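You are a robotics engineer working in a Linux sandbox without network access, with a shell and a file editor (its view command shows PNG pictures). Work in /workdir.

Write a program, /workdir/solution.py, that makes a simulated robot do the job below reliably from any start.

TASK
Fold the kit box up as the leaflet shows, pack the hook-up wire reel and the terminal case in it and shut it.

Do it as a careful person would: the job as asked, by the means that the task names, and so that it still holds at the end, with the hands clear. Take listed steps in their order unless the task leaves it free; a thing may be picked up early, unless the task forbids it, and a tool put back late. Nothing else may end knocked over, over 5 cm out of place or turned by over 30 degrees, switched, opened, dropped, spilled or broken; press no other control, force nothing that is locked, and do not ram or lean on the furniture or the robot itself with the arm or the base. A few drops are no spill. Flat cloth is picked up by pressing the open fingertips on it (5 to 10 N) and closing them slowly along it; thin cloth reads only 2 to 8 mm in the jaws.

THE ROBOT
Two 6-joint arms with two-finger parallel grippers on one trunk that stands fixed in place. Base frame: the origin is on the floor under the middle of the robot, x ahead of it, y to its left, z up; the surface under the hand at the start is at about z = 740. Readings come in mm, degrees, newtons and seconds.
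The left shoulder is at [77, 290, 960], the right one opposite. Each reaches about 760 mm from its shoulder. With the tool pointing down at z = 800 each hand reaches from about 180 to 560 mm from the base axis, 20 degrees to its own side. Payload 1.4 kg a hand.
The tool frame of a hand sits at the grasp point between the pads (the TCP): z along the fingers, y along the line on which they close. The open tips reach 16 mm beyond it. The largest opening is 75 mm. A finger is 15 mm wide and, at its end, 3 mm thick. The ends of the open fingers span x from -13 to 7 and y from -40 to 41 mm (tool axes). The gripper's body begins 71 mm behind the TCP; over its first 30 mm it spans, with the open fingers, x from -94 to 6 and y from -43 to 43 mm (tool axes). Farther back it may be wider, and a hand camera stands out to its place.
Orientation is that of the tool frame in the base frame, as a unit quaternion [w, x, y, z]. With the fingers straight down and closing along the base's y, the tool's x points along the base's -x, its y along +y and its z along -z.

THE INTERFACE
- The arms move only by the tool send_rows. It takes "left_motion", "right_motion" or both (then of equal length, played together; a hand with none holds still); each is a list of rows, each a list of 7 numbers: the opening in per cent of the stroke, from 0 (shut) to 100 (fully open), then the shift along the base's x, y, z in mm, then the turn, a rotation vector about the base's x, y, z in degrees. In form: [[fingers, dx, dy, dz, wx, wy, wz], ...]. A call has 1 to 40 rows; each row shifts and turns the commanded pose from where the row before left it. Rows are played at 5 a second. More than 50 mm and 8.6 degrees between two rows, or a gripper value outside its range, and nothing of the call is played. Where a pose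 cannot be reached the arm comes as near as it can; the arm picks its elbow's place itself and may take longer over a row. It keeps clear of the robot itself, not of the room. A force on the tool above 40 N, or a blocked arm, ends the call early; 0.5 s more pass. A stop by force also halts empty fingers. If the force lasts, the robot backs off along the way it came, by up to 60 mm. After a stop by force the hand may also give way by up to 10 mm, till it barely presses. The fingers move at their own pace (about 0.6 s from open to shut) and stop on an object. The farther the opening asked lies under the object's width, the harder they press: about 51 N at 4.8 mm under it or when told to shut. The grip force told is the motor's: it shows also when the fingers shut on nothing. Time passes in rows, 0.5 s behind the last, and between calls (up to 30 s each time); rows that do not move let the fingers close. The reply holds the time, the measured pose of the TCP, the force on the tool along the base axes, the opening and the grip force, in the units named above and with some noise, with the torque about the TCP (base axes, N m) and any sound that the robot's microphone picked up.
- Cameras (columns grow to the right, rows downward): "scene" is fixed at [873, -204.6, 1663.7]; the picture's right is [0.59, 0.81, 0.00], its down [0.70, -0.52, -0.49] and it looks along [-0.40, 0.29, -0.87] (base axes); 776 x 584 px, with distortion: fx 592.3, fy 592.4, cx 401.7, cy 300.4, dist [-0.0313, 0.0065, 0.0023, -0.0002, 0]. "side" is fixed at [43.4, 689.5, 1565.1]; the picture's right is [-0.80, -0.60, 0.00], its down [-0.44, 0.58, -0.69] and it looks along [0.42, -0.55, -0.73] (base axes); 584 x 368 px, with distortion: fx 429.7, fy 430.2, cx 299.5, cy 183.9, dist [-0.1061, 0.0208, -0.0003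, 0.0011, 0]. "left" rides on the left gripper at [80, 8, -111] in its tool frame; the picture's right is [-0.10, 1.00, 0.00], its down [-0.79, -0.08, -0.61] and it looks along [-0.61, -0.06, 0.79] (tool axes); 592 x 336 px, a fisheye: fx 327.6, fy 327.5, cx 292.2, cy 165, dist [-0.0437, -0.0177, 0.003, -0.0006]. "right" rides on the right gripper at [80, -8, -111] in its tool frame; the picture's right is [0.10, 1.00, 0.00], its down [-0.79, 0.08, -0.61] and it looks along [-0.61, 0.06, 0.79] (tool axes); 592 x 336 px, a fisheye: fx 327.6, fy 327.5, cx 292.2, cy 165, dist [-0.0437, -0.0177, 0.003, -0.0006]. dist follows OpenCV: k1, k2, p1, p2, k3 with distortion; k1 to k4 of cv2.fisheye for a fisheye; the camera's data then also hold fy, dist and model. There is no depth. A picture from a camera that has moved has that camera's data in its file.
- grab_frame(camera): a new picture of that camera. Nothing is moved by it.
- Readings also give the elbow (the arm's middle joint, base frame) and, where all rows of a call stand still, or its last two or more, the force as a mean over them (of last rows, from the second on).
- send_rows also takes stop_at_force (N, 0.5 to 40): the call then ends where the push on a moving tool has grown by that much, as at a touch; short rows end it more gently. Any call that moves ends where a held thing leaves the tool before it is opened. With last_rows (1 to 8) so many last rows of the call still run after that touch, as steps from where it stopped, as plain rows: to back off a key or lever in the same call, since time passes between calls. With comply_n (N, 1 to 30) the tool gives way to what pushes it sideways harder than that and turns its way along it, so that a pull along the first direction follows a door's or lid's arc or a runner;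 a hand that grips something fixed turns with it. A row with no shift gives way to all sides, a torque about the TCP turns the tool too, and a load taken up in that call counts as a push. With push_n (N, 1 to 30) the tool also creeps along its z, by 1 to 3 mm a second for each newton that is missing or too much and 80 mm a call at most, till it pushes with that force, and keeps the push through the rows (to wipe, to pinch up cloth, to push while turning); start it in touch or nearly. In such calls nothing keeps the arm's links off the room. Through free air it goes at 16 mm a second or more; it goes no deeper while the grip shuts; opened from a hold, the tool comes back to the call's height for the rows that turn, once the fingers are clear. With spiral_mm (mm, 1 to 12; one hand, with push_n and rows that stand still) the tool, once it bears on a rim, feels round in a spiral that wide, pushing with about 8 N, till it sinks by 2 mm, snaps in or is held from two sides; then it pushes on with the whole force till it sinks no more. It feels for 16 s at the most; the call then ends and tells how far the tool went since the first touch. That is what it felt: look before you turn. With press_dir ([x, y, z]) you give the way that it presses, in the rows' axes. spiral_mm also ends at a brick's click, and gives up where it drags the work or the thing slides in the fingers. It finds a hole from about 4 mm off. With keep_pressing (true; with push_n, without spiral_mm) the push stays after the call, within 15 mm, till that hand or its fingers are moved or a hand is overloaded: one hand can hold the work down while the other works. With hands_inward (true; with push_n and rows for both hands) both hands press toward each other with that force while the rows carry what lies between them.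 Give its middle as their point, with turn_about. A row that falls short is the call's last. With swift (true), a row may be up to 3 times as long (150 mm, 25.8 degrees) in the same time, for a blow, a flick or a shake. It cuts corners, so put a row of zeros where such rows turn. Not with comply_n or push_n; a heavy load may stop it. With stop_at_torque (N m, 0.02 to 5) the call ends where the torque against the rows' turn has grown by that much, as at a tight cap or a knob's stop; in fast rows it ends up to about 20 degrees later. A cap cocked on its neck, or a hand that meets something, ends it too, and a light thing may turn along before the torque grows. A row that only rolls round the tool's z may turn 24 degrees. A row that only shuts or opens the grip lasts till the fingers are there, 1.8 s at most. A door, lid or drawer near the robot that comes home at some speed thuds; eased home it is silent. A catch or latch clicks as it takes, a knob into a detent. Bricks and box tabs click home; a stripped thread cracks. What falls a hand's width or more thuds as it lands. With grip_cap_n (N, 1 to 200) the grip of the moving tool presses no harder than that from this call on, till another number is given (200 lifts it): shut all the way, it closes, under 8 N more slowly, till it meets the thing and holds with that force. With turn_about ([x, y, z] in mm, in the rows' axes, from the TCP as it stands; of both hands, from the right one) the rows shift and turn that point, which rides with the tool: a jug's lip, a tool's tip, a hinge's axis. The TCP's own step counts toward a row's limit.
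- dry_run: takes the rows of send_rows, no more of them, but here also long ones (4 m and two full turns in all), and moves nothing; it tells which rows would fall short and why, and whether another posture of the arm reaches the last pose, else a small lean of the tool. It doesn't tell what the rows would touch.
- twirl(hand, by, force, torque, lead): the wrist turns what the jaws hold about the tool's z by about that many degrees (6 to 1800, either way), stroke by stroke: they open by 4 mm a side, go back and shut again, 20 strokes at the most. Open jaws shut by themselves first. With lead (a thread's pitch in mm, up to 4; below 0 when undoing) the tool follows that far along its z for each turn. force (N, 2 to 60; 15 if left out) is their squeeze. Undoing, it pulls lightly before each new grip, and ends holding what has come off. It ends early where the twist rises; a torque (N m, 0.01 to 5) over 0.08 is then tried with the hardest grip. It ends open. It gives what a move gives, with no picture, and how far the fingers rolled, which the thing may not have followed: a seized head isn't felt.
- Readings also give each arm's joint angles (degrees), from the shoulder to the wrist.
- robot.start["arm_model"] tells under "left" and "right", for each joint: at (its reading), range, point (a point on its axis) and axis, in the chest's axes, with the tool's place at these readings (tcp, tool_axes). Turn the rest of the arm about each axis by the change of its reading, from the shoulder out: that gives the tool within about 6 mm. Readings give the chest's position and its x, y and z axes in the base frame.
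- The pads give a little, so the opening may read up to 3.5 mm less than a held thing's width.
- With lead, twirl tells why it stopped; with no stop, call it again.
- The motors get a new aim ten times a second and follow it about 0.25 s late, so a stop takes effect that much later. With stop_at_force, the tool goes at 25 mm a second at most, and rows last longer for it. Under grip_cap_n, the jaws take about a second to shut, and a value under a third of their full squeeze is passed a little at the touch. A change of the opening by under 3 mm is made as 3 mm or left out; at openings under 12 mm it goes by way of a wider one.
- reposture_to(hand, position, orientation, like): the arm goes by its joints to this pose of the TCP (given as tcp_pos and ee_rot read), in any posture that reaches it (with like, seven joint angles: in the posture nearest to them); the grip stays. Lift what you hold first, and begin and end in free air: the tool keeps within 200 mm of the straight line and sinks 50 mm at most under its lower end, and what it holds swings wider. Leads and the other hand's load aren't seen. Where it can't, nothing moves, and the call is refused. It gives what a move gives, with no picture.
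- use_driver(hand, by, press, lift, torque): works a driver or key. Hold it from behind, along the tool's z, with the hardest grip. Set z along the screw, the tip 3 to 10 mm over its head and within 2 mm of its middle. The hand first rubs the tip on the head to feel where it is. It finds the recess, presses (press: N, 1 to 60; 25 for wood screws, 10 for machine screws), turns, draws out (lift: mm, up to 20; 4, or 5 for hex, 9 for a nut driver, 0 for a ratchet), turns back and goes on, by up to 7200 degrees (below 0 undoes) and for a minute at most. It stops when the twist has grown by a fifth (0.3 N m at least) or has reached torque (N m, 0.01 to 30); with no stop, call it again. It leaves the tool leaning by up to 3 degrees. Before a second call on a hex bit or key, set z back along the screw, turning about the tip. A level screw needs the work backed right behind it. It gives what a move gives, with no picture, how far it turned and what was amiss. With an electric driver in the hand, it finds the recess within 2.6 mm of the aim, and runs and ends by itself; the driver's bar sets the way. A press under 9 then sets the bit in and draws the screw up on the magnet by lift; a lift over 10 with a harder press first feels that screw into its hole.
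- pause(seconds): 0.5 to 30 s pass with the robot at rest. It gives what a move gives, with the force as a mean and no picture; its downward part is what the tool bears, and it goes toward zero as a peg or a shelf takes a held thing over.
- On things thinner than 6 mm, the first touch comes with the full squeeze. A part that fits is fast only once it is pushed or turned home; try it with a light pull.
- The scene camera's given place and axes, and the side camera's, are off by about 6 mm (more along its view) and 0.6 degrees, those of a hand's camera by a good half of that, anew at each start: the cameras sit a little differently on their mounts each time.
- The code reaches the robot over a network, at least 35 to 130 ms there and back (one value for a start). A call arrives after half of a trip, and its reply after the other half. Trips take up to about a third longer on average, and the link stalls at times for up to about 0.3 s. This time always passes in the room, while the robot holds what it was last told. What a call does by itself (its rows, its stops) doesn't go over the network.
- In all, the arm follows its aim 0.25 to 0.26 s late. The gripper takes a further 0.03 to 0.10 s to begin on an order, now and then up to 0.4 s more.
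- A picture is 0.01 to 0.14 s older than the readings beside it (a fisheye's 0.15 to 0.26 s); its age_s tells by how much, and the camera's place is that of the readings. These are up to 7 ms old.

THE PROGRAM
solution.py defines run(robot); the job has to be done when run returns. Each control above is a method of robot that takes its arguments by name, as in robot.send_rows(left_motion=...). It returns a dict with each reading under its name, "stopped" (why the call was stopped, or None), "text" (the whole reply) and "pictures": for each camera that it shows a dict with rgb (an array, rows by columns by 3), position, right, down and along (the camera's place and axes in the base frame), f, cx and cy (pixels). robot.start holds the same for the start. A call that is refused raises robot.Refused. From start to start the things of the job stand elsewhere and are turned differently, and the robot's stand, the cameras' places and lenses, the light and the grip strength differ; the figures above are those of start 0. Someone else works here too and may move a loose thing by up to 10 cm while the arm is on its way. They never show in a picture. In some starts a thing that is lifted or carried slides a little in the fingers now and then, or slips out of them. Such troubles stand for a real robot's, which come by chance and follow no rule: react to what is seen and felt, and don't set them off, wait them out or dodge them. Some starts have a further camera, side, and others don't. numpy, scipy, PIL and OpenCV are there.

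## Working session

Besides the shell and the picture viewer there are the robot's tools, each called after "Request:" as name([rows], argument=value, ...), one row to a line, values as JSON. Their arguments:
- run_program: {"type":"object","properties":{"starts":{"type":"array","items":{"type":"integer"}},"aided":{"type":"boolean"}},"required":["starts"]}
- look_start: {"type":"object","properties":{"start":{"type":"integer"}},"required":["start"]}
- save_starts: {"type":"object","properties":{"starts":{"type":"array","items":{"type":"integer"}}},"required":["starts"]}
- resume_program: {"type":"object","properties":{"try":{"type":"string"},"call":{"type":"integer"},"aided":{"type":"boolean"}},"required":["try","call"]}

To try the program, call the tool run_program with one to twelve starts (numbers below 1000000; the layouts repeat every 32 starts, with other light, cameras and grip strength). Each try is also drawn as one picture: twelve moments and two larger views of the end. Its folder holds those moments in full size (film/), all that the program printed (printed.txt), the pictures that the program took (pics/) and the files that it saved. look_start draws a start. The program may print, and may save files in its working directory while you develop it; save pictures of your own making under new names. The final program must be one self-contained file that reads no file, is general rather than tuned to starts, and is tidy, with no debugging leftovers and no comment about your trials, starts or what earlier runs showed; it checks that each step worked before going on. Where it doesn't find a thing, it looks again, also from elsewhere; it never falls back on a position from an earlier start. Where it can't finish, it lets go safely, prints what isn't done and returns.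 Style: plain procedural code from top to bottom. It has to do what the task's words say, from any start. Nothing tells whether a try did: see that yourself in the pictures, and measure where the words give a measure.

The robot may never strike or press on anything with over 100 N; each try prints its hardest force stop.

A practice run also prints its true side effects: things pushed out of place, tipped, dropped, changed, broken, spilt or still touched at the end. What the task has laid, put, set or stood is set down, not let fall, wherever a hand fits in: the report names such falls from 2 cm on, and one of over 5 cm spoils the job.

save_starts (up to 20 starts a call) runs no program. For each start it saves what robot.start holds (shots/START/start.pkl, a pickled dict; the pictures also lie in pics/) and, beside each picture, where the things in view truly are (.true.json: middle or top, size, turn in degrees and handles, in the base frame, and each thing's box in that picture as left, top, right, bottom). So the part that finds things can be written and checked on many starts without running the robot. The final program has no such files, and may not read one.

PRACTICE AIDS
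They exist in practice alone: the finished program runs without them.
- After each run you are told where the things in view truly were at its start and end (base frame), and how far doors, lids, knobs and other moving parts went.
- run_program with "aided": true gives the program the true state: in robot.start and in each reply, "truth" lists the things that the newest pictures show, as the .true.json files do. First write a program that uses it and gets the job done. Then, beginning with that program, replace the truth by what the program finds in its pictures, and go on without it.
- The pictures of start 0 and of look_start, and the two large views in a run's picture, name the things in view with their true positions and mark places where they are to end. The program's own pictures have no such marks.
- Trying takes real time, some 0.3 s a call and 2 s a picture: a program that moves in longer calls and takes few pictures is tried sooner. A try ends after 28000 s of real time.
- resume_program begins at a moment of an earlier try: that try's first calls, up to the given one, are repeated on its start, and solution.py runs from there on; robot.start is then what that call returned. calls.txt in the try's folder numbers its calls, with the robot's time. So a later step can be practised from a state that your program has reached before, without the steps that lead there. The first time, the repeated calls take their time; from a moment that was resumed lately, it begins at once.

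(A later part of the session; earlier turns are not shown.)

```bash
cd /workdir && cat core.py; cat build.py; ls runs/076_start1001 runs/076_start1001/pics; cat runs/076_start1001/printed.txt
```

```text
import re
from contextlib import suppress
from types import SimpleNamespace

import cv2
import numpy as np
from scipy.spatial.transform import Rotation

S = SimpleNamespace()  # what the program knows; set_up() fills it
LEFT, RIGHT = 1, -1
NAME = {LEFT: "left", RIGHT: "right"}
TABLE = 740.0
RAD = np.pi / 180


class Setback(Exception):
    """A step has gone wrong; it may be tried again."""


class GiveUp(Exception):
    """The job can't be finished."""


def check(holds, trouble):
    if not holds:
        raise Setback(trouble)


# ---------------------------------------------------------------- geometry

def vec(*a):
    return np.array(a, float)


def unit(a):
    return np.asarray(a, float) / np.linalg.norm(a)


def turn(degrees):
    return Rotation.from_rotvec(np.asarray(degrees, float) * RAD).as_matrix()


def turn_of(R):
    return Rotation.from_matrix(R).as_rotvec() / RAD


def rx(a):
    return turn([a, 0, 0])


def ry(a):
    return turn([0, a, 0])


def rz(a):
    return turn([0, 0, a])


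def cos(a):
    return np.cos(a * RAD)


def sin(a):
    return np.sin(a * RAD)


def grid(*ranges):
    """All points of a lattice; each range is (first, last, step)."""
    axes = [np.arange(first, last + step / 2, step) for first, last, step in ranges]
    return np.stack(np.meshgrid(*axes), -1).reshape(-1, len(ranges))


DOWN = np.diag([-1.0, 1.0, -1.0])
TIP = vec(0, 0, 16)  # between the fingertips, from the TCP
APEX = vec(5.3, 39.4, 16)  # the corner of an open finger that the hand's camera sees


# ---------------------------------------------------------------- the blank
# The box's frame: origin under the middle of its base, u toward the lid, v to the left, z up.

def mirrored(outline):
    return [(u, -v) for u, v in outline[::-1]]


def whole(half):
    return half + mirrored(half)


SIDE = [(63.3, 81.5), (63.3, 129.4), (-63.3, 129.4), (-63.3, 81.5)]
FRONT_EAR = [(-63.3, 127.4), (-103, 127.4), (-122.3, 117.4), (-122.3, 84.2), (-63.3, 84.2)]
BACK_EAR = [(63.3, 84.2), (118.8, 84.2), (118.8, 117), (99, 127.4), (63.3, 127.4)]
WING = [(231, 77), (216.3, 116.9), (166, 116.9), (143, 105.2), (127.6, 92.7), (120.2, 77)]
INNER = [(-121.5, 78), (-166, 75.4), (-166, 62), (-169, 61), (-169, 29), (-166, 28)]
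SLOT = [(-62.2, 26.2), (-62.2, 62.8), (-57.6, 62.8), (-57.6, 26.2)]
# panel: parent, point on the crease, axis of the crease, outline, numbers of the edges that show
PANELS = {
    "base": (None, (0, 0), (1, 0), whole([(66.6, 81.5), (-66.6, 81.5)]), []),
    "left side": ("base", (0, 81.5), (1, 0), SIDE, [1]),
    "right side": ("base", (0, -81.5), (-1, 0), mirrored(SIDE), [1]),
    "left front ear": ("left side", (-63.3, 0), (0, 1), FRONT_EAR, [0, 1, 2, 3]),
    "right front ear": ("right side", (-63.3, 0), (0, 1), mirrored(FRONT_EAR), [0, 1, 2, 3]),
    "left back ear": ("left side", (63.3, 0), (0, -1), BACK_EAR, [0, 1, 2, 3]),
    "right back ear": ("right side", (63.3, 0), (0, -1), mirrored(BACK_EAR), [0, 1, 2, 3]),
    "front wall": ("base", (-66.6, 0), (0, 1), whole([(-66.6, 82), (-114.6, 82)]), [0, 2]),
    "wall top": ("front wall", (-114.6, 0), (0, 1), whole([(-114.6, 78), (-121.5, 78)]), [0, 2]),
    "inner wall": ("wall top", (-121.5, 0), (0, 1), whole(INNER), [0, 1, 3, 5, 7, 9, 10]),
    "back wall": ("base", (66.6, 0), (0, -1), whole([(114.5, 81), (66.6, 81)]), [0, 2]),
    "lid": ("back wall", (114.5, 0), (0, -1), whole([(237.6, 77), (114.5, 77)]), [0, 1, 2, 3]),
    "left lid wing": ("lid", (0, 77), (1, 0), WING, [0, 1, 2, 3, 4]),
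    "right lid wing": ("lid", (0, -77), (-1, 0), mirrored(WING), [0, 1, 2, 3, 4]),
    "lid flap": ("lid", (237.6, 0), (0, -1), whole([(277.5, 61), (237.6, 72)]), [0, 2, 3]),
}
PARTS = list(PANELS)


def edge_samples():
    """Points along the edges that show: panel, u, v and the edge's direction."""
    rows = []
    for k, (_, _, _, outline, cut) in enumerate(PANELS.values()):
        edges = [(outline[i], outline[(i + 1) % len(outline)]) for i in cut]
        if k == 0:
            edges = [(s[i], s[(i + 1) % 4]) for s in (SLOT, mirrored(SLOT)) for i in range(4)]
        for a, b in edges:
            a, d = vec(*a), vec(*b) - a
            length = np.linalg.norm(d)
            n = max(1, int((length - 2) / 4))
            rows += [[k, *(a + unit(d) * (1 + (length - 2) * (i + 0.5) / n)), *unit(d)] for i in range(n)]
    return np.array(rows)


def half_planes(outline):
    p = cv2.convexHull(np.float32(outline))[:, 0]
    d = np.roll(p, -1, 0) - p
    n = np.c_[d[:, 1], -d[:, 0]] / np.linalg.norm(d, axis=1)[:, None]
    return np.c_[n, (n * p).sum(1)]


def creases_above(part):
    return [] if part == "base" else [part] + creases_above(PANELS[part][0])


SAMPLES = edge_samples()
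OWNER = SAMPLES[:, 0].astype(int)
HULLS = [half_planes(p[3]) for p in PANELS.values()]
CARRIES = np.array([[a in creases_above(b) for a in PARTS] for b in PARTS])
WINGS = [PARTS.index(side + " lid wing") for side in NAME.values()]
CREASE_AT = np.array([[*p[1], 0.0] for p in PANELS.values()])
CREASE_AXIS = np.array([[*p[2], 0.0] for p in PANELS.values()])


def panel_frames(angles):
    """Rotation and origin of every panel in the box's frame."""
    folds = turn(CREASE_AXIS * angles[:, None])
    Rs, ts = [np.eye(3)], [vec(0, 0, 1.5)]
    for k in range(1, len(PARTS)):
        up = PARTS.index(PANELS[PARTS[k]][0])
        ts.append(ts[up] + Rs[up] @ (CREASE_AT[k] - folds[k] @ CREASE_AT[k]))
        Rs.append(Rs[up] @ folds[k])
    return np.array(Rs), np.array(ts)


# ---------------------------------------------------------------- what is believed
# One Kalman state: for each arm its joint offsets, its stand's shift and its camera's
# mount; then the box's place and turn; then the angle of every crease.

ARM = {LEFT: 0, RIGHT: 15}
BOX = slice(30, 33)
FOLD = slice(33, 33 + len(PARTS))
ARM_SPREAD = [0.7, 0.7, 0.7, 3, 3, 3, 8, 8, 8, 2.5, 2.5, 2.5, 0.35, 0.35, 0.35]


def fold(part):
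    """The believed angle of a panel's crease."""
    return S.x[FOLD][PARTS.index(part)]


def expect(part, angle, spread):
    """Sets what a crease's angle should be, for the next picture to check."""
    i = FOLD.start + PARTS.index(part)
    S.x[i] = angle
    S.P[i, :] = S.P[:, i] = 0
    S.P[i, i] = spread ** 2


def doubt_box(mm, degrees):
    S.P[BOX, BOX] += np.diag([mm, mm, degrees]) ** 2


def box_frame(x=None):
    cx, cy, yaw = (S.x if x is None else x)[BOX]
    return vec(cx, cy, TABLE), rz(yaw)


# ---------------------------------------------------------------- the arms

JOINTS = [0, 1, 3, 4, 5, 6]  # the readings of the six joints that move
STIFFNESS = vec(70, 70, 70, 10, 11, 10) * RAD  # N m a degree
FLEX = vec(0.15, 0.05, 0.02, 0.75, 0, 0)  # degrees a N m that the motors don't read
FRICTION = vec(0.25, 0.85, 0.5, 0.42, 0.41, 0.45)  # degrees by which a joint trails
BACKLASH = vec(0.17, 0, 0, 0, 0, 0)  # degrees


def joint_frames(h, q):
    """TCP, tool axes, and each joint's point and axis, for joint angles in degrees."""
    arm = S.arm[h]
    R, t, points, axes = np.eye(3), np.zeros(3), [], []
    for point, axis, Q in zip(arm.points, arm.axes, turn(arm.axes * (q - arm.at)[:, None])):
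        points.append(R @ point + t)
        axes.append(R @ axis)
        t, R = t + R @ (point - Q @ point), R @ Q
    return R @ arm.tcp + t, R @ arm.tool, np.array(points), np.array(axes)


def forward(h, q):
    """Pose of the point between the fingertips, and its Jacobian (mm and degrees by degrees)."""
    p, R, points, axes = joint_frames(h, q)
    p = p + R @ TIP
    return p, R, np.vstack([np.cross(axes, p - points).T * RAD, axes.T])


def inverse(h, p, R, q):
    """Joint angles near q for a pose of the fingertips, and how far they miss it."""
    scale = vec(1, 1, 1, 5, 5, 5)
    for _ in range(30):
        p0, R0, J = forward(h, q)
        miss = np.r_[p - p0, turn_of(R @ R0.T)] * scale
        if np.abs(miss).max() < 0.005:
            break
        J = J * scale[:, None]
        step = np.linalg.solve(J.T @ J + 0.002 * np.eye(6), J.T @ miss)
        q = q + step * min(1, 20 / np.abs(step).max())
    return q, np.linalg.norm(miss)


def read_pose(h):
    w, x, y, z = S.reply[NAME[h] + "_ee_rot"]
    R = Rotation.from_quat([x, y, z, w]).as_matrix()
    return vec(*S.reply[NAME[h] + "_tcp_pos"]) + R @ TIP, R


def read_joints(h):
    return inverse(h, *read_pose(h), vec(*S.reply[NAME[h] + "_joint angles"])[JOINTS])[0]


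def true_pose(h, q, x=None):
    """Where the fingertips really are when the motors read q."""
    x = (S.x if x is None else x)[ARM[h]:]
    p, R, _ = forward(h, q + x[:6] - S.arm[h].slack)
    return p + x[6:9], R


def width_of(h):
    return S.reply[NAME[h] + "_gripper_width"]


def heard(reply):
    """Counts the clicks that a reply tells of, and passes it on."""
    S.clicks += "".join(re.findall("heard:.*", reply["text"])).count("click")
    return reply


def take_readings(h):
    """Makes the measured pose the wanted one, as the robot does after a stop."""
    arm = S.arm[h]
    arm.q, arm.sent = read_joints(h), read_pose(h)
    arm.wrench, arm.slack = np.zeros(6), np.zeros(6)


def set_up(robot):
    S.robot, S.reply, S.arm, S.tint = robot, robot.start, {}, {}
    S.item = {}  # where the reel and the case lie
    S.clicks = 0  # tabs heard going home
    S.aloft = 0  # how far above its support a held thing is
    S.again = 0  # setbacks in the present step
    S.unsure = None  # creases that a setback may have left at other angles, and those angles
    S.x = np.zeros(FOLD.stop)
    S.P = np.diag(np.r_[ARM_SPREAD, ARM_SPREAD, 10, 10, 3, np.full(len(PARTS), 0.01)] ** 2)
    chest = vec(*robot.start["chest position"])
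    for h, name in NAME.items():
        model = robot.start["arm_model"][name]
        axes = np.array(model["axis"])[JOINTS]
        S.arm[h] = SimpleNamespace(
            at=vec(*model["at"])[JOINTS], range=np.array(model["range"])[JOINTS],
            points=np.array(model["point"])[JOINTS] + chest, axes=axes / np.linalg.norm(axes, axis=1)[:, None],
            tcp=vec(*model["tcp"]) + chest, tool=Rotation.from_matrix(np.array(model["tool_axes"]).T).as_matrix(),
            width=min(75.0, width_of(h)), heading=np.zeros(6), looked_from=np.zeros(6), adrift=False)
        take_readings(h)


def way(point, R, width, force=(0, 0, 0), finger=0, torque=(0, 0, 0), side=LEFT, frame=None):
    """A waypoint, given in the box's frame and mirrored for side=RIGHT.

    point is the middle between the fingertips, or the tip of finger +1 or -1; force acts there."""
    origin, B = frame or box_frame()
    M = np.diag([1.0, side, 1.0])
    lever = R @ vec(0, finger * width / 2, 0)
    torque = np.cross(lever / 1000, force) + torque
    return (origin + B @ M @ (point - lever), B @ M @ R @ M, width,
            np.r_[B @ M @ force, side * B @ M @ torque])


ROOM = (np.zeros(3), np.eye(3))


def here(h):
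    """The waypoint that a hand was last sent to."""
    arm = S.arm[h]
    return (*true_pose(h, arm.q), arm.width, arm.wrench)


def row_to(h, p, R, width, wrench):
    """The row that aims the soft joints past a pose by their friction and by the load they are to bear."""
    arm, x = S.arm[h], S.x[ARM[h]:]
    before = arm.q + x[:6] - arm.slack
    q, miss = inverse(h, p - x[6:9], R, before)
    if miss > 2 or np.any(q - x[:6] < arm.range[:, 0] - 3) or np.any(q - x[:6] > arm.range[:, 1] + 3):
        raise Setback(f"the {NAME[h]} hand can't reach {p.round()}")
    J = forward(h, q)[2]
    torque = J[:3].T @ wrench[:3] / RAD / 1000 + J[3:].T @ wrench[3:]
    arm.heading = np.clip(arm.heading + (q - before) / 0.1, -1, 1)
    arm.slack = FLEX * torque + BACKLASH * np.tanh((torque + 0.3 * arm.heading) / 0.1)
    arm.q, arm.width, arm.wrench = q - x[:6] + arm.slack, width, wrench
    p, R, _ = forward(h, arm.q + FRICTION * arm.heading + torque / STIFFNESS)
    shift = p - R @ TIP - (arm.sent[0] - arm.sent[1] @ TIP)
    row = np.r_[width / 0.75, shift, turn_of(R @ arm.sent[1].T)]
    arm.sent = p, R
    return row


def swivel(h, R):
    """The turn that takes a hand to an orientation: the long way round where the wrist would else wind up."""
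    q, w = S.arm[h].q, turn_of(R @ here(h)[1].T)
    return w - 360 * unit(w) if abs(q[5] + w @ joint_frames(h, q)[3][5]) > 180 else w


def plan_rows(paths, speed, spin, ramp):
    """The rows of each hand, and for each row the number of the waypoint it heads for."""
    rows, legs_of = {h: [] for h in paths}, []
    for leg, goals in enumerate(zip(*paths.values())):
        legs = {h: (here(h), goal, swivel(h, goal[1])) for h, goal in zip(paths, goals)}
        n = max(int(np.ceil(max(np.linalg.norm(b[0] - a[0]) / speed, np.linalg.norm(w) / spin,
                                np.linalg.norm(b[3][:3] - a[3][:3]) / ramp, 1e-3))) for a, b, w in legs.values())
        for t in np.arange(1, n + 1) / n:
            step = {h: row_to(h, a[0] + (b[0] - a[0]) * t, turn(w * t) @ a[1],
                              a[2] + (b[2] - a[2]) * t, a[3] + (b[3] - a[3]) * t) for h, (a, b, w) in legs.items()}
            parts = 1 + int(max(max(np.linalg.norm(r[1:4]) / 48, np.linalg.norm(r[4:]) / 8.3) for r in step.values()))
            legs_of += [leg] * parts
            for h, r in step.items():
                rows[h] += [[float(np.clip(r[0], 0, 100)), *(r[1:] / parts).tolist()]] * parts
    return rows, legs_of


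def move(paths, speed=25, spin=6, ramp=4, rest=0, carrying=False, **options):
    """Moves one hand or both along waypoints; speed, spin and ramp are mm, degrees and N a row.

    Any stop is a setback, except that card may slide out of fingers that aren't carrying it."""
    before = {h: dict(vars(S.arm[h])) for h in paths}
    try:
        rows, legs_of = plan_rows(paths, speed, spin, ramp)
    except Setback:
        for h in paths:
            vars(S.arm[h]).update(before[h])
        raise
    for h in paths:
        rows[h] += [rows[h][-1][:1] + [0.0] * 6] * rest
    for first in range(0, len(legs_of) + rest, 40):
        S.reply = heard(S.robot.send_rows(**{NAME[h] + "_motion": r[first:first + 40] for h, r in rows.items()}, **options))
        trouble = S.reply["stopped"] or ("a pose is out of reach" if "out of reach" in S.reply["text"] else None)
        if trouble:
            for h in NAME:
                take_readings(h)
                S.arm[h].adrift = True
            for h in paths:
                S.arm[h].width = rows[h][first][0] * 0.75
            row = re.search(r"stopped in row (\d+)", S.reply["text"])
            if carrying or "left the tool" not in trouble or not row:
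                raise Setback(trouble)
            leg = legs_of[min(first + int(row[1]), len(legs_of)) - 1]
            return move({h: path[leg:] for h, path in paths.items()}, speed, spin, ramp, rest, **options)


def resync(h):
    """After a stop, in free air, makes the robot's commanded pose agree with ours again."""
    if S.arm[h].adrift:
        p, R = S.arm[h].sent
        with suppress(S.robot.Refused):
            S.reply = S.robot.reposture_to(hand=NAME[h], position=(p - R @ TIP).tolist(),
< truncated lines 388-421 >
...float32(vec(0.8, 1, 1.11) * table[1] / table)
    cam["soft"] *= S.tint[h]
    cam.update(colour_maps(cam["soft"]))
    return cam


def colour_maps(rgb):
    """Where a picture shows the table, the card, something white and something red."""
    red, green, blue = np.moveaxis(rgb, -1, 0)
    warm = (red - blue) / (red + blue + 10)
    table = (warm < -0.08) & (green > 1.12 * red) & (green > 40)
    level = np.median(green[table]) if table.any() else 130
    maps = dict(table=table, card=(warm > 0.13) & (warm < 0.5) & (green > blue) & (green > 0.66 * red) & (red > 45),
                white=(warm > -0.08) & (warm < 0.13) & (green > 0.75 * level), red=(red > 1.55 * green) & (red > 60))
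    return {name: cv2.GaussianBlur(np.float32(m), (0, 0), 1) for name, m in maps.items()}


def seen_at(cam, image, points):
    """What an image holds at rows of points in the room; zero out of view."""
    eye, axes = camera_in_room(cam, S.x)
    rays = (points - eye) @ axes
    px = np.float32(lens(cam, rays))
    px[rays[..., 2] < 0.45 * np.linalg.norm(rays, axis=-1)] = -9
    return cv2.remap(image, px, None, cv2.INTER_LINEAR)


def placed(points, poses):
    """Points of a thing on the table, for each of its poses (x, y, turn)."""
    c, s, (u, v, z) = cos(poses[:, 2:]), sin(poses[:, 2:]), points.T
    return np.dstack([poses[:, :1] + c * u - s * v, poses[:, 1:2] + s * u + c * v, TABLE + z + 0 * c])


def search(cam, marks, middle, span, step):
    """The pose in which a thing's marks (points, colour, weight) best suit a picture, and its score."""
    span, step = vec(*span), vec(*step)
    for _ in range(3):
        poses = middle + grid(*zip(-span, span, step))
        score = np.concatenate([
            sum(weight * seen_at(cam, cam[colour], placed(points, some)).mean(1) for points, colour, weight in marks)
            for some in np.array_split(poses, len(poses) // 5000 + 1)])
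        middle, span, step = poses[score.argmax()], step * (span > 0), step / 3
    return middle, score.max()


def mount_of(cam, x):
    x = x[ARM[cam["hand"]]:]
    return cam["mount"][0] + x[9:12], turn(x[12:15]) @ cam["mount"][1]


def camera_in_room(cam, x):
    p, R = true_pose(cam["hand"], cam["q"], x)
    eye, axes = mount_of(cam, x)
    return p + R @ eye, R @ axes


def camera_in_box(cam, x):
    (origin, B), (eye, axes) = box_frame(x), camera_in_room(cam, x)
    return B.T @ (eye - origin), B.T @ axes


def find_fingertips(cam):
    """Corrects a camera's mount by the two open fingertips, if they stand out against the card."""
    def predict(x):
        eye, axes = mount_of(cam, x)
        return lens(cam, (np.array([APEX * [1, -1, 1], APEX]) - TIP - eye) @ axes).ravel()

    seen = []
    for px in predict(S.x).reshape(2, 2):
        x0, y0 = np.int32(px) - [35, 28]
        light = cv2.resize(cam["soft"][y0:y0 + 70, x0:x0 + 70].max(2), None, fx=4, fy=4)
        dark, bright = np.percentile(light[180:], 8), np.median(light[:100])
        _, labels, stats, _ = cv2.connectedComponentsWithStats(np.uint8(light < (dark + bright) / 2))
        if bright < 1.7 * dark or len(stats) < 2:
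            return
        ys, xs = np.nonzero(labels == 1 + np.argmax(stats[1:, 4]))
        top = ys < ys.min() + 12
        seen += [x0 + xs[top].mean() / 4 - 0.375, y0 + ys[top].mean() / 4 - 0.375]
    miss = seen - predict(S.x)
    H = np.array([predict(S.x + 0.1 * e) - predict(S.x) for e in np.eye(len(S.x))]).T / 0.1
    spread = H @ S.P @ H.T + 0.8 ** 2 * np.eye(4)
    if miss @ np.linalg.solve(spread, miss) < 25:
        gain = S.P @ H.T @ np.linalg.inv(spread)
        S.x, S.P = S.x + gain @ miss, S.P - gain @ H @ S.P


def covered(Rs, ts, eye, P, own):
    """Which points have another panel in front of them, and which have one behind them."""
    front, behind = np.zeros(len(P), bool), np.zeros(len(P), bool)
    for k, hull in enumerate(HULLS):
        e = Rs[k].T @ (eye - ts[k])
        D = (P - ts[k]) @ Rs[k] - e
        t = (np.sign(e[2]) * 1.5 - e[2]) / np.where(abs(D[:, 2]) < 1e-6, 1e-6, D[:, 2])
        hit = (((e[:2] + D[:, :2] * t[:, None]) @ hull[:, :2].T - hull[:, 2]).max(1) < 0.5) & (own != k) & (t > 0)
        front |= hit & (t < 0.99)
        behind |= hit & (t > 1.01)
    return front, behind


def edges_in_view(cam, eye, axes, angles):
    """The edge samples that a camera should show, with their pixels and outward normals."""
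    Rs, ts = panel_frames(angles)
    R = Rs[OWNER]
    face = np.sign(((eye - ts[OWNER]) * R[:, :, 2]).sum(1))
    local = np.c_[SAMPLES[:, 1:3], 1.5 * face]
    P = np.einsum("nij,nj->ni", R, local) + ts[OWNER]
    along = np.einsum("nij,nj->ni", R[:, :, :2], SAMPLES[:, 3:5])
    px = lens(cam, (P - eye) @ axes)
    d = lens(cam, (P + along - eye) @ axes) - px
    out = lens(cam, (P + np.cross(along, R[:, :, 2]) - eye) @ axes) - px
    normal = np.c_[d[:, 1], -d[:, 0]] / (np.linalg.norm(d, axis=1)[:, None] + 1e-9)
    normal *= np.sign((normal * out).sum(1))[:, None]
    sight = (eye - P) / np.linalg.norm(eye - P, axis=1)[:, None]
    front, behind = covered(Rs, ts, eye, P, OWNER)
    ok = ~front & np.all((px > 3) & (px < vec(*cam["rgb"].shape[1::-1]) - 4), axis=1)
    ok &= (abs((sight * R[:, :, 2]).sum(1)) > 0.15) & (((P - eye) @ axes)[:, 2] > 20)
    ok &= (OWNER != PARTS.index("lid")) | (angles[PARTS.index("lid flap")] > 45) & (face < 0)
    ok &= ~(behind & np.isin(OWNER, WINGS))
    return SimpleNamespace(owner=OWNER[ok], local=local[ok], px=px[ok], normal=normal[ok], on_card=behind[ok])


def seek_edges(cam, view, reach):
    """Searches along each normal for the card's edge; gives where it is and whether it was found."""
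    steps = np.arange(-reach - 5, reach + 6)
    X = np.float32(view.px[:, None] + view.normal[:, None] * steps[None, :, None])
    across = np.float32(view.normal[:, ::-1] * [1, -1])[:, None]
    red, green, blue = np.moveaxis(sum(
        cv2.remap(cam["soft"], X + across * j, None, cv2.INTER_LINEAR, borderMode=cv2.BORDER_REPLICATE)
        for j in (-1, 0, 1)) / 3, 2, 0)
    warm = (red - blue) / (red + blue + 10)
    card = (warm > 0.11) & (warm < 0.5) & (green > blue) & (green > 0.66 * red) & (red > 30)
    finger = (warm < 0.11) & (warm > -0.07) & (red + green + blue < 200)
    tone = red - 0.4 * blue

    def at(A, j):
        return A[:, 5 + j:len(steps) - 5 + j]

    drop = (at(tone, -1) - at(tone, 1)) / (at(tone, -3) + 15)
    drop = np.where(view.on_card[:, None], np.maximum(drop, -0.7 * drop), drop)
    shaded = (at(green, -3) < 0.7 * at(green, 3)) & ~at(card, 3)
    drop = np.where(shaded, (at(green, 1) - at(green, -1)) / at(green + 15, 3), drop)
    drop = drop * (at(card, -3) & ~(at(finger, 3) & at(finger, 5)))
    best = np.argmax(drop * np.exp(-0.5 * (steps[5:-5] / (0.9 * reach)) ** 2), 1)
    i, j = np.arange(len(best)), np.clip(best, 1, 2 * reach - 1)
    a, b, c = drop[i, j - 1], drop[i, j], drop[i, j + 1]
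    offset = j - reach + np.clip(0.5 * (a - c) / np.minimum(a - 2 * b + c, -1e-6), -1, 1)
    return view.px + view.normal * offset[:, None], (b > 0.12) & (best == j)


def fit_box(cam, reaches, wobble, pose):
    """Fits the box's edges in a picture, starting from a pose and searching within each of reaches (pixels) in turn.

    Gives the new state, its covariance, and how many edge samples match and how many should show."""
    n = len(S.x)
    prior = np.zeros((n + 6, n + 6))
    prior[:n, :n] = S.P
    prior[n:, n:] = np.diag(np.repeat([0.4, 0.08], 3) * wobble) ** 2
    weight0, x0 = np.linalg.inv(prior), np.r_[S.x, np.zeros(6)]

    def camera(x):
        eye, axes = camera_in_box(cam, x)
        return eye + x[n:n + 3], turn(x[n + 3:]) @ axes

    x, moves = x0.copy(), np.zeros((6, n + 6))
    x[BOX] = pose
    eye, axes = camera(x)
    for i in [*range(FOLD.start), *range(n, n + 6)]:
        e, a = camera(x + 0.01 * np.eye(n + 6)[i])
        moves[:, i] = np.r_[e - eye, turn_of(a @ axes.T)] / 0.01
    cam["fitted"] = eye, axes
    for reach in reaches:
        view = edges_in_view(cam, *camera(x), x[FOLD])
        if len(view.px) < 10:
            return S.x, S.P, 0, len(view.px)
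        seen, found = seek_edges(cam, view, reach)
        for _ in range(4):
            (eye, axes), (Rs, ts) = camera(x), panel_frames(x[FOLD])
            P = np.einsum("nij,nj->ni", Rs[view.owner], view.local) + ts[view.owner]
            px = lens(cam, (P - eye) @ axes)
            miss = ((seen - px) * view.normal).sum(1)
            G = np.stack([((lens(cam, (P + e - eye) @ axes) - px) * view.normal).sum(1) for e in np.eye(3) / 10], 1) * 10
            H = -np.c_[G, np.cross(P - eye, G) * RAD] @ moves
            pivots, hinges = np.einsum("kij,kj->ki", Rs, CREASE_AT) + ts, np.einsum("kij,kj->ki", Rs, CREASE_AXIS)
            H[:, FOLD] = (np.cross(P[:, None] - pivots, G[:, None]) * hinges).sum(2) * CARRIES[view.owner] * RAD
            w = found / (1 + (miss / (reach / 4)) ** 2) / (0.4 * reach) ** 2
            weight = weight0 + H.T @ (H * w[:, None])
            x = x + np.linalg.solve(weight, H.T @ (w * miss) + weight0 @ (x0 - x))
    cam["fitted"] = camera(x)
    return x[:n], np.linalg.inv(weight)[:n, :n], np.sum(found & (abs(miss) < 1.5)), len(view.px)


NEAR, WIDE = (12, 8, 5, 3, 3), (30, 20, 12, 8, 5, 3, 3)
FACES = np.array([[k, *p, 0] for k, hull in enumerate(HULLS) for p in grid((-160, 272, 18), (-117, 117, 18))
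                  if (hull[:, :2] @ p - hull[:, 2]).max() < -2])


def box_marks():
    (Rs, ts), owner = panel_frames(S.x[FOLD]), FACES[:, 0].astype(int)
    points = np.einsum("nij,nj->ni", Rs[owner], FACES[:, 1:]) + ts[owner]
    return [(points, "card", 1), (points, "table", -1)]


def search_nearby(cam, middle):
    """The place near a given one where the box, shaped as believed, best suits a picture."""
    return search(cam, box_marks(), middle, (112, 112, 30), (14, 14, 6))[0]


def share_off_box(cam):
    """How much of the believed box lies over bare table in a picture."""
    points = placed(box_marks()[0][0], S.x[None, BOX])
    card, table = (seen_at(cam, cam[colour], points).sum() for colour in ("card", "table"))
    return table / (card + table + 1)


def outline_score(cam, x):
    """The pixels of card, less those of bare table, that the box in a state would cover in a picture."""
    (eye, axes), mask = cam["fitted"], np.zeros(cam["card"].shape, np.uint8)
    for R, origin, panel in zip(*panel_frames(x[FOLD]), PANELS.values()):
        cv2.fillPoly(mask, [np.int32(lens(cam, (panel[3] @ R[:, :2].T + origin - eye) @ axes))], 1)
    return (cam["card"] - cam["table"])[mask > 0].sum()


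def reconsider(cam, names, shapes):
    """Tries some creases at several sets of angles, and keeps the shape and place that best suit a picture."""
    fits, middle = [], S.x[BOX].copy()
    for shape in shapes:
        for name, angle in zip(names, np.atleast_1d(shape)):
            expect(name, angle, 10)
        for pose in (middle, search_nearby(cam, middle)):
            S.x[BOX] = pose
            x, _, matched, expected = fit_box(cam, WIDE, 1, pose)
            fits.append((matched - 0.2 * expected + outline_score(cam, x) / 100, x))
    best = max(fits, key=lambda fit: fit[0])[1]
    S.x[BOX] = best[BOX]
    for name in names:
        expect(name, best[FOLD][PARTS.index(name)], 5)


def look(h, reaches=NEAR, unsure=None, least=0.12):
    """Takes a picture with a hand's camera and corrects the state by it; seeks the box if it isn't where believed."""
    cam, arm, first = picture(h), S.arm[h], ARM[h]
    drift = np.minimum(abs(cam["q"] - arm.looked_from), 40) * vec(0.001, 0.001, 0.001, 0.004, 0.004, 0.004)
    S.P[first:first + 6, first:first + 6] += np.diag(drift ** 2)
    arm.looked_from, wobble = cam["q"], 1 + np.linalg.norm(arm.wrench[:3]) / 4
    if unsure:
        reconsider(cam, *unsure)
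    fit = fit_box(cam, reaches, wobble, S.x[BOX])
    if share_off_box(cam) > 0.08 or fit[2] < 0.22 * fit[3]:
        pose, sure = search_nearby(cam, S.x[BOX]), S.P.copy()
        doubt_box(np.linalg.norm((pose - S.x[BOX])[:2]), abs(pose[2] - S.x[BOX][2]))
        fit = max(fit, *(fit_box(cam, WIDE, wobble, start) for start in (pose, S.x[BOX])), key=lambda found: found[2])
        S.P = sure
    check(fit[2] >= least * fit[3] + 5, "the box doesn't look as it should")
    S.x, S.P = fit[:2]
    cam["matched"], cam["expected"] = fit[2:]  # dev
    return cam
"""core.py + task.py -> final.py"""
import re
HEAD='''"""Folds the kit box, packs the reel and the case in it and shuts it.

The program keeps a model of the box (its place and the angle of every crease) and of the errors of both arms,
and corrects it by the hands' cameras. Card springs back, so each crease is folded well past its angle.
The steps are listed in JOB at the end; each is checked, and tried again after a setback.
Lengths are in mm, angles in degrees, forces in N and torques in N m.
"""
'''
core=open('/workdir/core.py').read(); task=open('/workdir/task.py').read()
task=task[:task.index('# dev hooks')].replace('from core import *\n','')
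L=[l for l in (HEAD+core.rstrip()+'\n\n\n'+task.rstrip()).split('\n') if not re.match(r'\s*(probe|note|setback)\(',l) and not l.endswith('# dev')]
open('/workdir/final.py','w').write('\n'.join(L)+'\n')
runs/076_start1001:
calls.txt
film
film.png
pics
printed.txt
solution.py

runs/076_start1001/pics:
000_left.json
000_left.png
000_right.json
000_right.png
000_scene.json
000_scene.png
000_side.json
000_side.png
002_left.json
002_left.png
003_right.json
003_right.png
005_left.json
005_left.png
006_right.json
006_right.png
007_left.json
007_left.png
009_right.json
009_right.png
011_left.json
011_left.png
014_left.json
014_left.png
016_left.json
016_left.png
019_left.json
019_left.png
021_right.json
021_right.png
024_right.json
024_right.png
026_right.json
026_right.png
029_right.json
029_right.png
032_left.json
032_left.png
033_right.json
033_right.png
036_left.json
036_left.png
037_right.json
037_right.png
040_left.json
040_left.png
041_right.json
041_right.png
049_left.json
049_left.png
050_right.json
050_right.png
053_left.json
053_left.png
054_right.json
054_right.png
056_left.json
056_left.png
057_right.json
057_right.png
060_left.json
060_left.png
061_right.json
061_right.png
Setback in trying to find the reel and the case: the right hand can't reach [ 400. -130.  980.].
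Setback in trying to find the reel and the case: the right hand can't reach [ 400. -130.  980.].
Stopped: a step went wrong too often. Not done: find the reel and the case; set the reel aside; set the case aside; slide the blank into reach; fold up the left side; fold up the right side; fold in the right back ear; fold in the left back ear; fold in the right front ear; fold in the left front ear; start the front wall's fold; roll the front wall over the ears and lock it; raise the back wall and the lid; fold in the lid's left wing; fold in the lid's right wing; fold in the lid's flap; pack the reel; pack the case; shut the lid; take the hands clear.
```

```bash
cd /workdir && cat mont.py; python3 mont.py 076_start1001 0 0 592 336 1 2 032_left 033_right 036_left 037_right 040_left 041_right; sed -n 385,425p core.py
```

```text
"""python3 mont.py rundir x0 y0 w h scale cols name... : montage of a run's pictures by file stem"""
import sys,cv2,numpy as np
run=sys.argv[1]; x0,y0,w,h=map(int,sys.argv[2:6]); s=float(sys.argv[6]); cols=int(sys.argv[7])
ims=[]
for n in sys.argv[8:]:
    im=cv2.imread(f'/workdir/runs/{run}/pics/{n}.png'); im=cv2.copyMakeBorder(im,0,600,0,600,cv2.BORDER_CONSTANT)
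    im=cv2.resize(im[y0:y0+h,x0:x0+w],None,fx=s,fy=s,interpolation=cv2.INTER_CUBIC); cv2.putText(im,n,(4,16),0,.5,(0,255,255),1); ims.append(im)
while len(ims)%cols: ims.append(ims[0]*0)
cv2.imwrite('/workdir/v.png',np.vstack([np.hstack(ims[i:i+cols]) for i in range(0,len(ims),cols)]))
        p, R = S.arm[h].sent
        with suppress(S.robot.Refused):
            S.reply = S.robot.reposture_to(hand=NAME[h], position=(p - R @ TIP).tolist(),
                                           orientation=np.roll(Rotation.from_matrix(R).as_quat(), 1).tolist(),
                                           like=S.reply[NAME[h] + "_joint angles"])
            S.arm[h].adrift = False


def lag(h):
    """How far the fingertips are from where they are wanted, in the box's frame."""
    return box_frame()[1].T @ (true_pose(h, read_joints(h))[0] - here(h)[0])


# ---------------------------------------------------------------- seeing

def lens(cam, rays):
    """The pixels of rays, given in a fisheye camera's axes."""
    x, y, z = np.moveaxis(rays, -1, 0)
    r = np.hypot(x, y) + 1e-9
    theta = np.minimum(np.arctan2(r, z), 1.4)
    scale = theta * np.polyval([*cam["dist"][3::-1], 1], theta ** 2) / r
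    return np.stack([cam["f"] * x * scale + cam["cx"], cam["fy"] * y * scale + cam["cy"]], -1)


def picture(h):
    """A new picture of a hand's camera, white-balanced on the blue table."""
    cam = dict(heard(S.robot.grab_frame(camera=NAME[h]))["pictures"][NAME[h]], hand=h, q=read_joints(h))
    p, R = read_pose(h)
    axes = Rotation.from_matrix(np.array([cam["right"], cam["down"], cam["along"]]).T).as_matrix()
    cam["mount"] = R.T @ (cam["position"] - p), R.T @ axes
    cam["soft"] = cv2.GaussianBlur(cam["rgb"].astype(np.float32), (0, 0), 0.7)
    if h not in S.tint:
        colours = seen_at(cam, cam["soft"], grid((260, 700, 10), (-400, 400, 10), (TABLE, TABLE, 1))[None])[0]
        colours = colours[(colours.max(1) > 70) & (colours.max(1) < 250)]
        warm = colours[:, 0] / colours[:, 2]
        table = np.median(colours[warm <= np.percentile(warm, 35)], 0)
        S.tint[h] = np.float32(vec(0.8, 1, 1.11) * table[1] / table)
    cam["soft"] *= S.tint[h]
    cam.update(colour_maps(cam["soft"]))
    return cam
```

View /workdir/v.png

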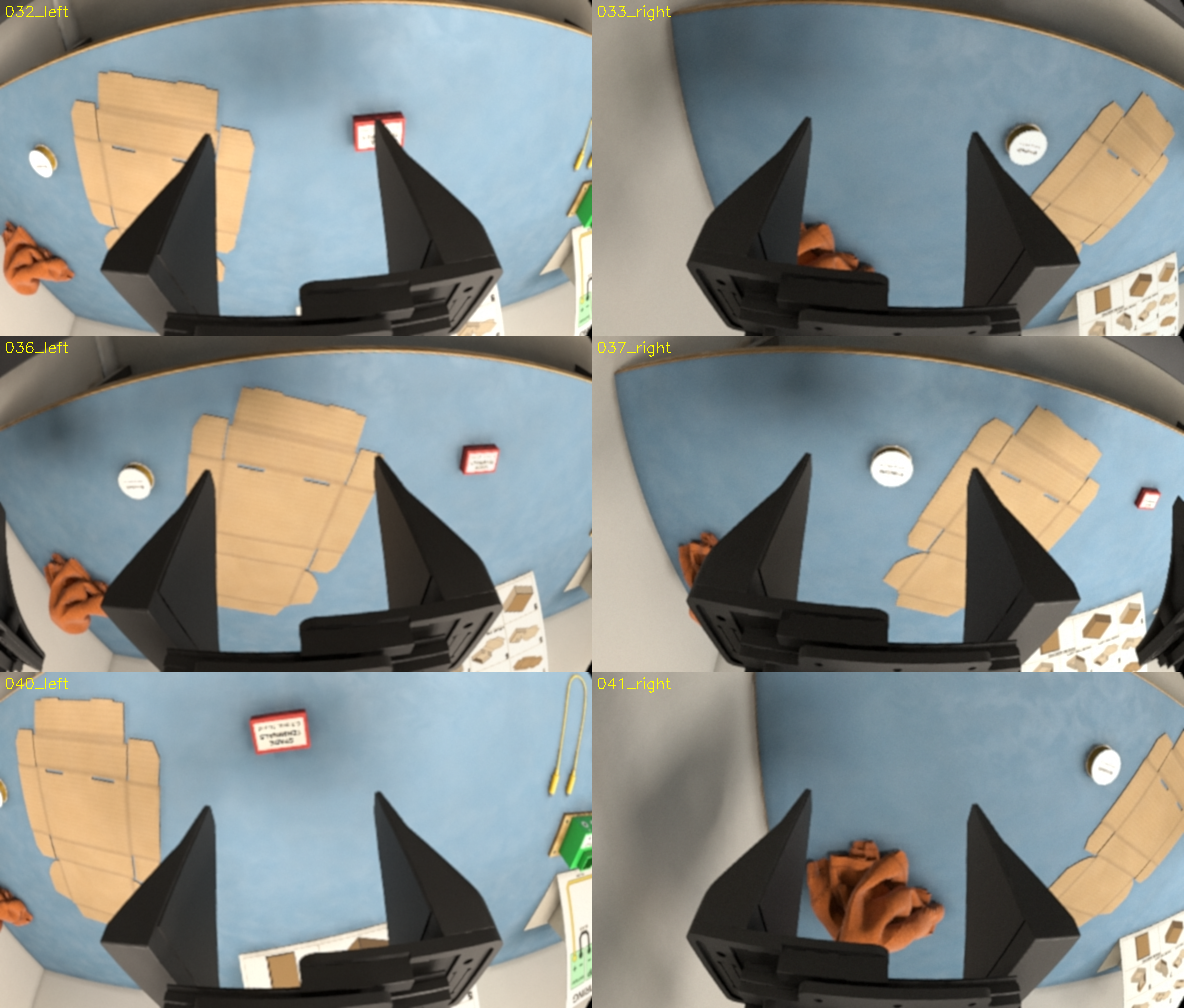

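```bash
cd /workdir && cat runs/076_start1001/pics/036_left.json; echo; cat runs/076_start1001/calls.txt | cut -c1-160 | sed -n 1,70p; ls
```

```text
{"position": [174.4, 134.5, 1107.2], "right": [0.0777, 0.997, -0.0033], "down": [0.7991, -0.0603, 0.5981], "along": [0.5961, -0.0491, -0.8014], "f": 327.6, "cx": 292.2, "cy": 165.0, "fy": 327.5, "dist": [-0.0437, -0.0177, 0.003, -0.0006], "model": "fisheye", "age_s": 0.228}
1 2.2 s send_rows
2 2.3 s grab_frame
3 2.4 s grab_frame
4 4.6 s send_rows
5 4.6 s grab_frame
6 4.8 s grab_frame
7 9.2 s grab_frame
8 9.4 s grab_frame
9 12.3 s send_rows
10 12.4 s grab_frame
11 15.5 s send_rows
12 15.6 s grab_frame
13 19.3 s send_rows
14 19.4 s grab_frame
15 21.7 s send_rows
16 21.8 s grab_frame
17 24.7 s send_rows
18 24.8 s grab_frame
19 28.0 s send_rows
20 28.1 s grab_frame
21 31.8 s send_rows
22 31.9 s grab_frame
23 34.2 s send_rows
24 34.3 s grab_frame
25 37.1 s send_rows
26 38.1 s send_rows
27 38.2 s grab_frame
28 38.3 s grab_frame
29 40.3 s send_rows
30 40.4 s grab_frame
31 40.5 s grab_frame
32 57.5 s send_rows
33 57.6 s grab_frame
34 57.8 s grab_frame
35 59.0 s send_rows
36 60.2 s send_rows
37 62.0 s send_rows
38 63.2 s send_rows
39 65.2 s send_rows
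40 68.1 s send_rows
41 68.2 s grab_frame
42 68.3 s grab_frame
43 70.7 s send_rows
44 70.8 s grab_frame
45 70.9 s grab_frame
46 72.9 s send_rows
47 73.0 s grab_frame
48 73.1 s grab_frame
49 89.9 s send_rows
50 90.0 s grab_frame
51 90.0 s grab_frame
52 91.3 s send_rows
53 92.5 s send_rows
54 94.3 s send_rows
55 95.5 s send_rows
56 97.4 s send_rows
__pycache__
an.py
blk.py
build.py
c1.py
cam.py
clear.py
core.py
crop.py
dev.py
exp.py
exp1.py
fake.py
final.py
fk.py
fl.py
it.py
kin.py
last.sh
lg.sh
lib.py
log.py
m.png
m1.py
m2.py
mont.py
o.sh
old
opt1.py
opt2.py
pics
poses.json
regress.py
runs
scan.py
shots
shots.py
sm.py
sol_dev.py
sol_lid.py
solution.py
stands.pkl
stands.py
start0
stub.py
study.py
t1.py
t10.py
t11.py
t12.py
t13.py
t14.py
t15.py
t16.py
t2.py
t3.py
t4.py
t5.py
t6.py
t7.py
t8.py
t9.py
task.py
td.py
v
v.png
vis.py
```

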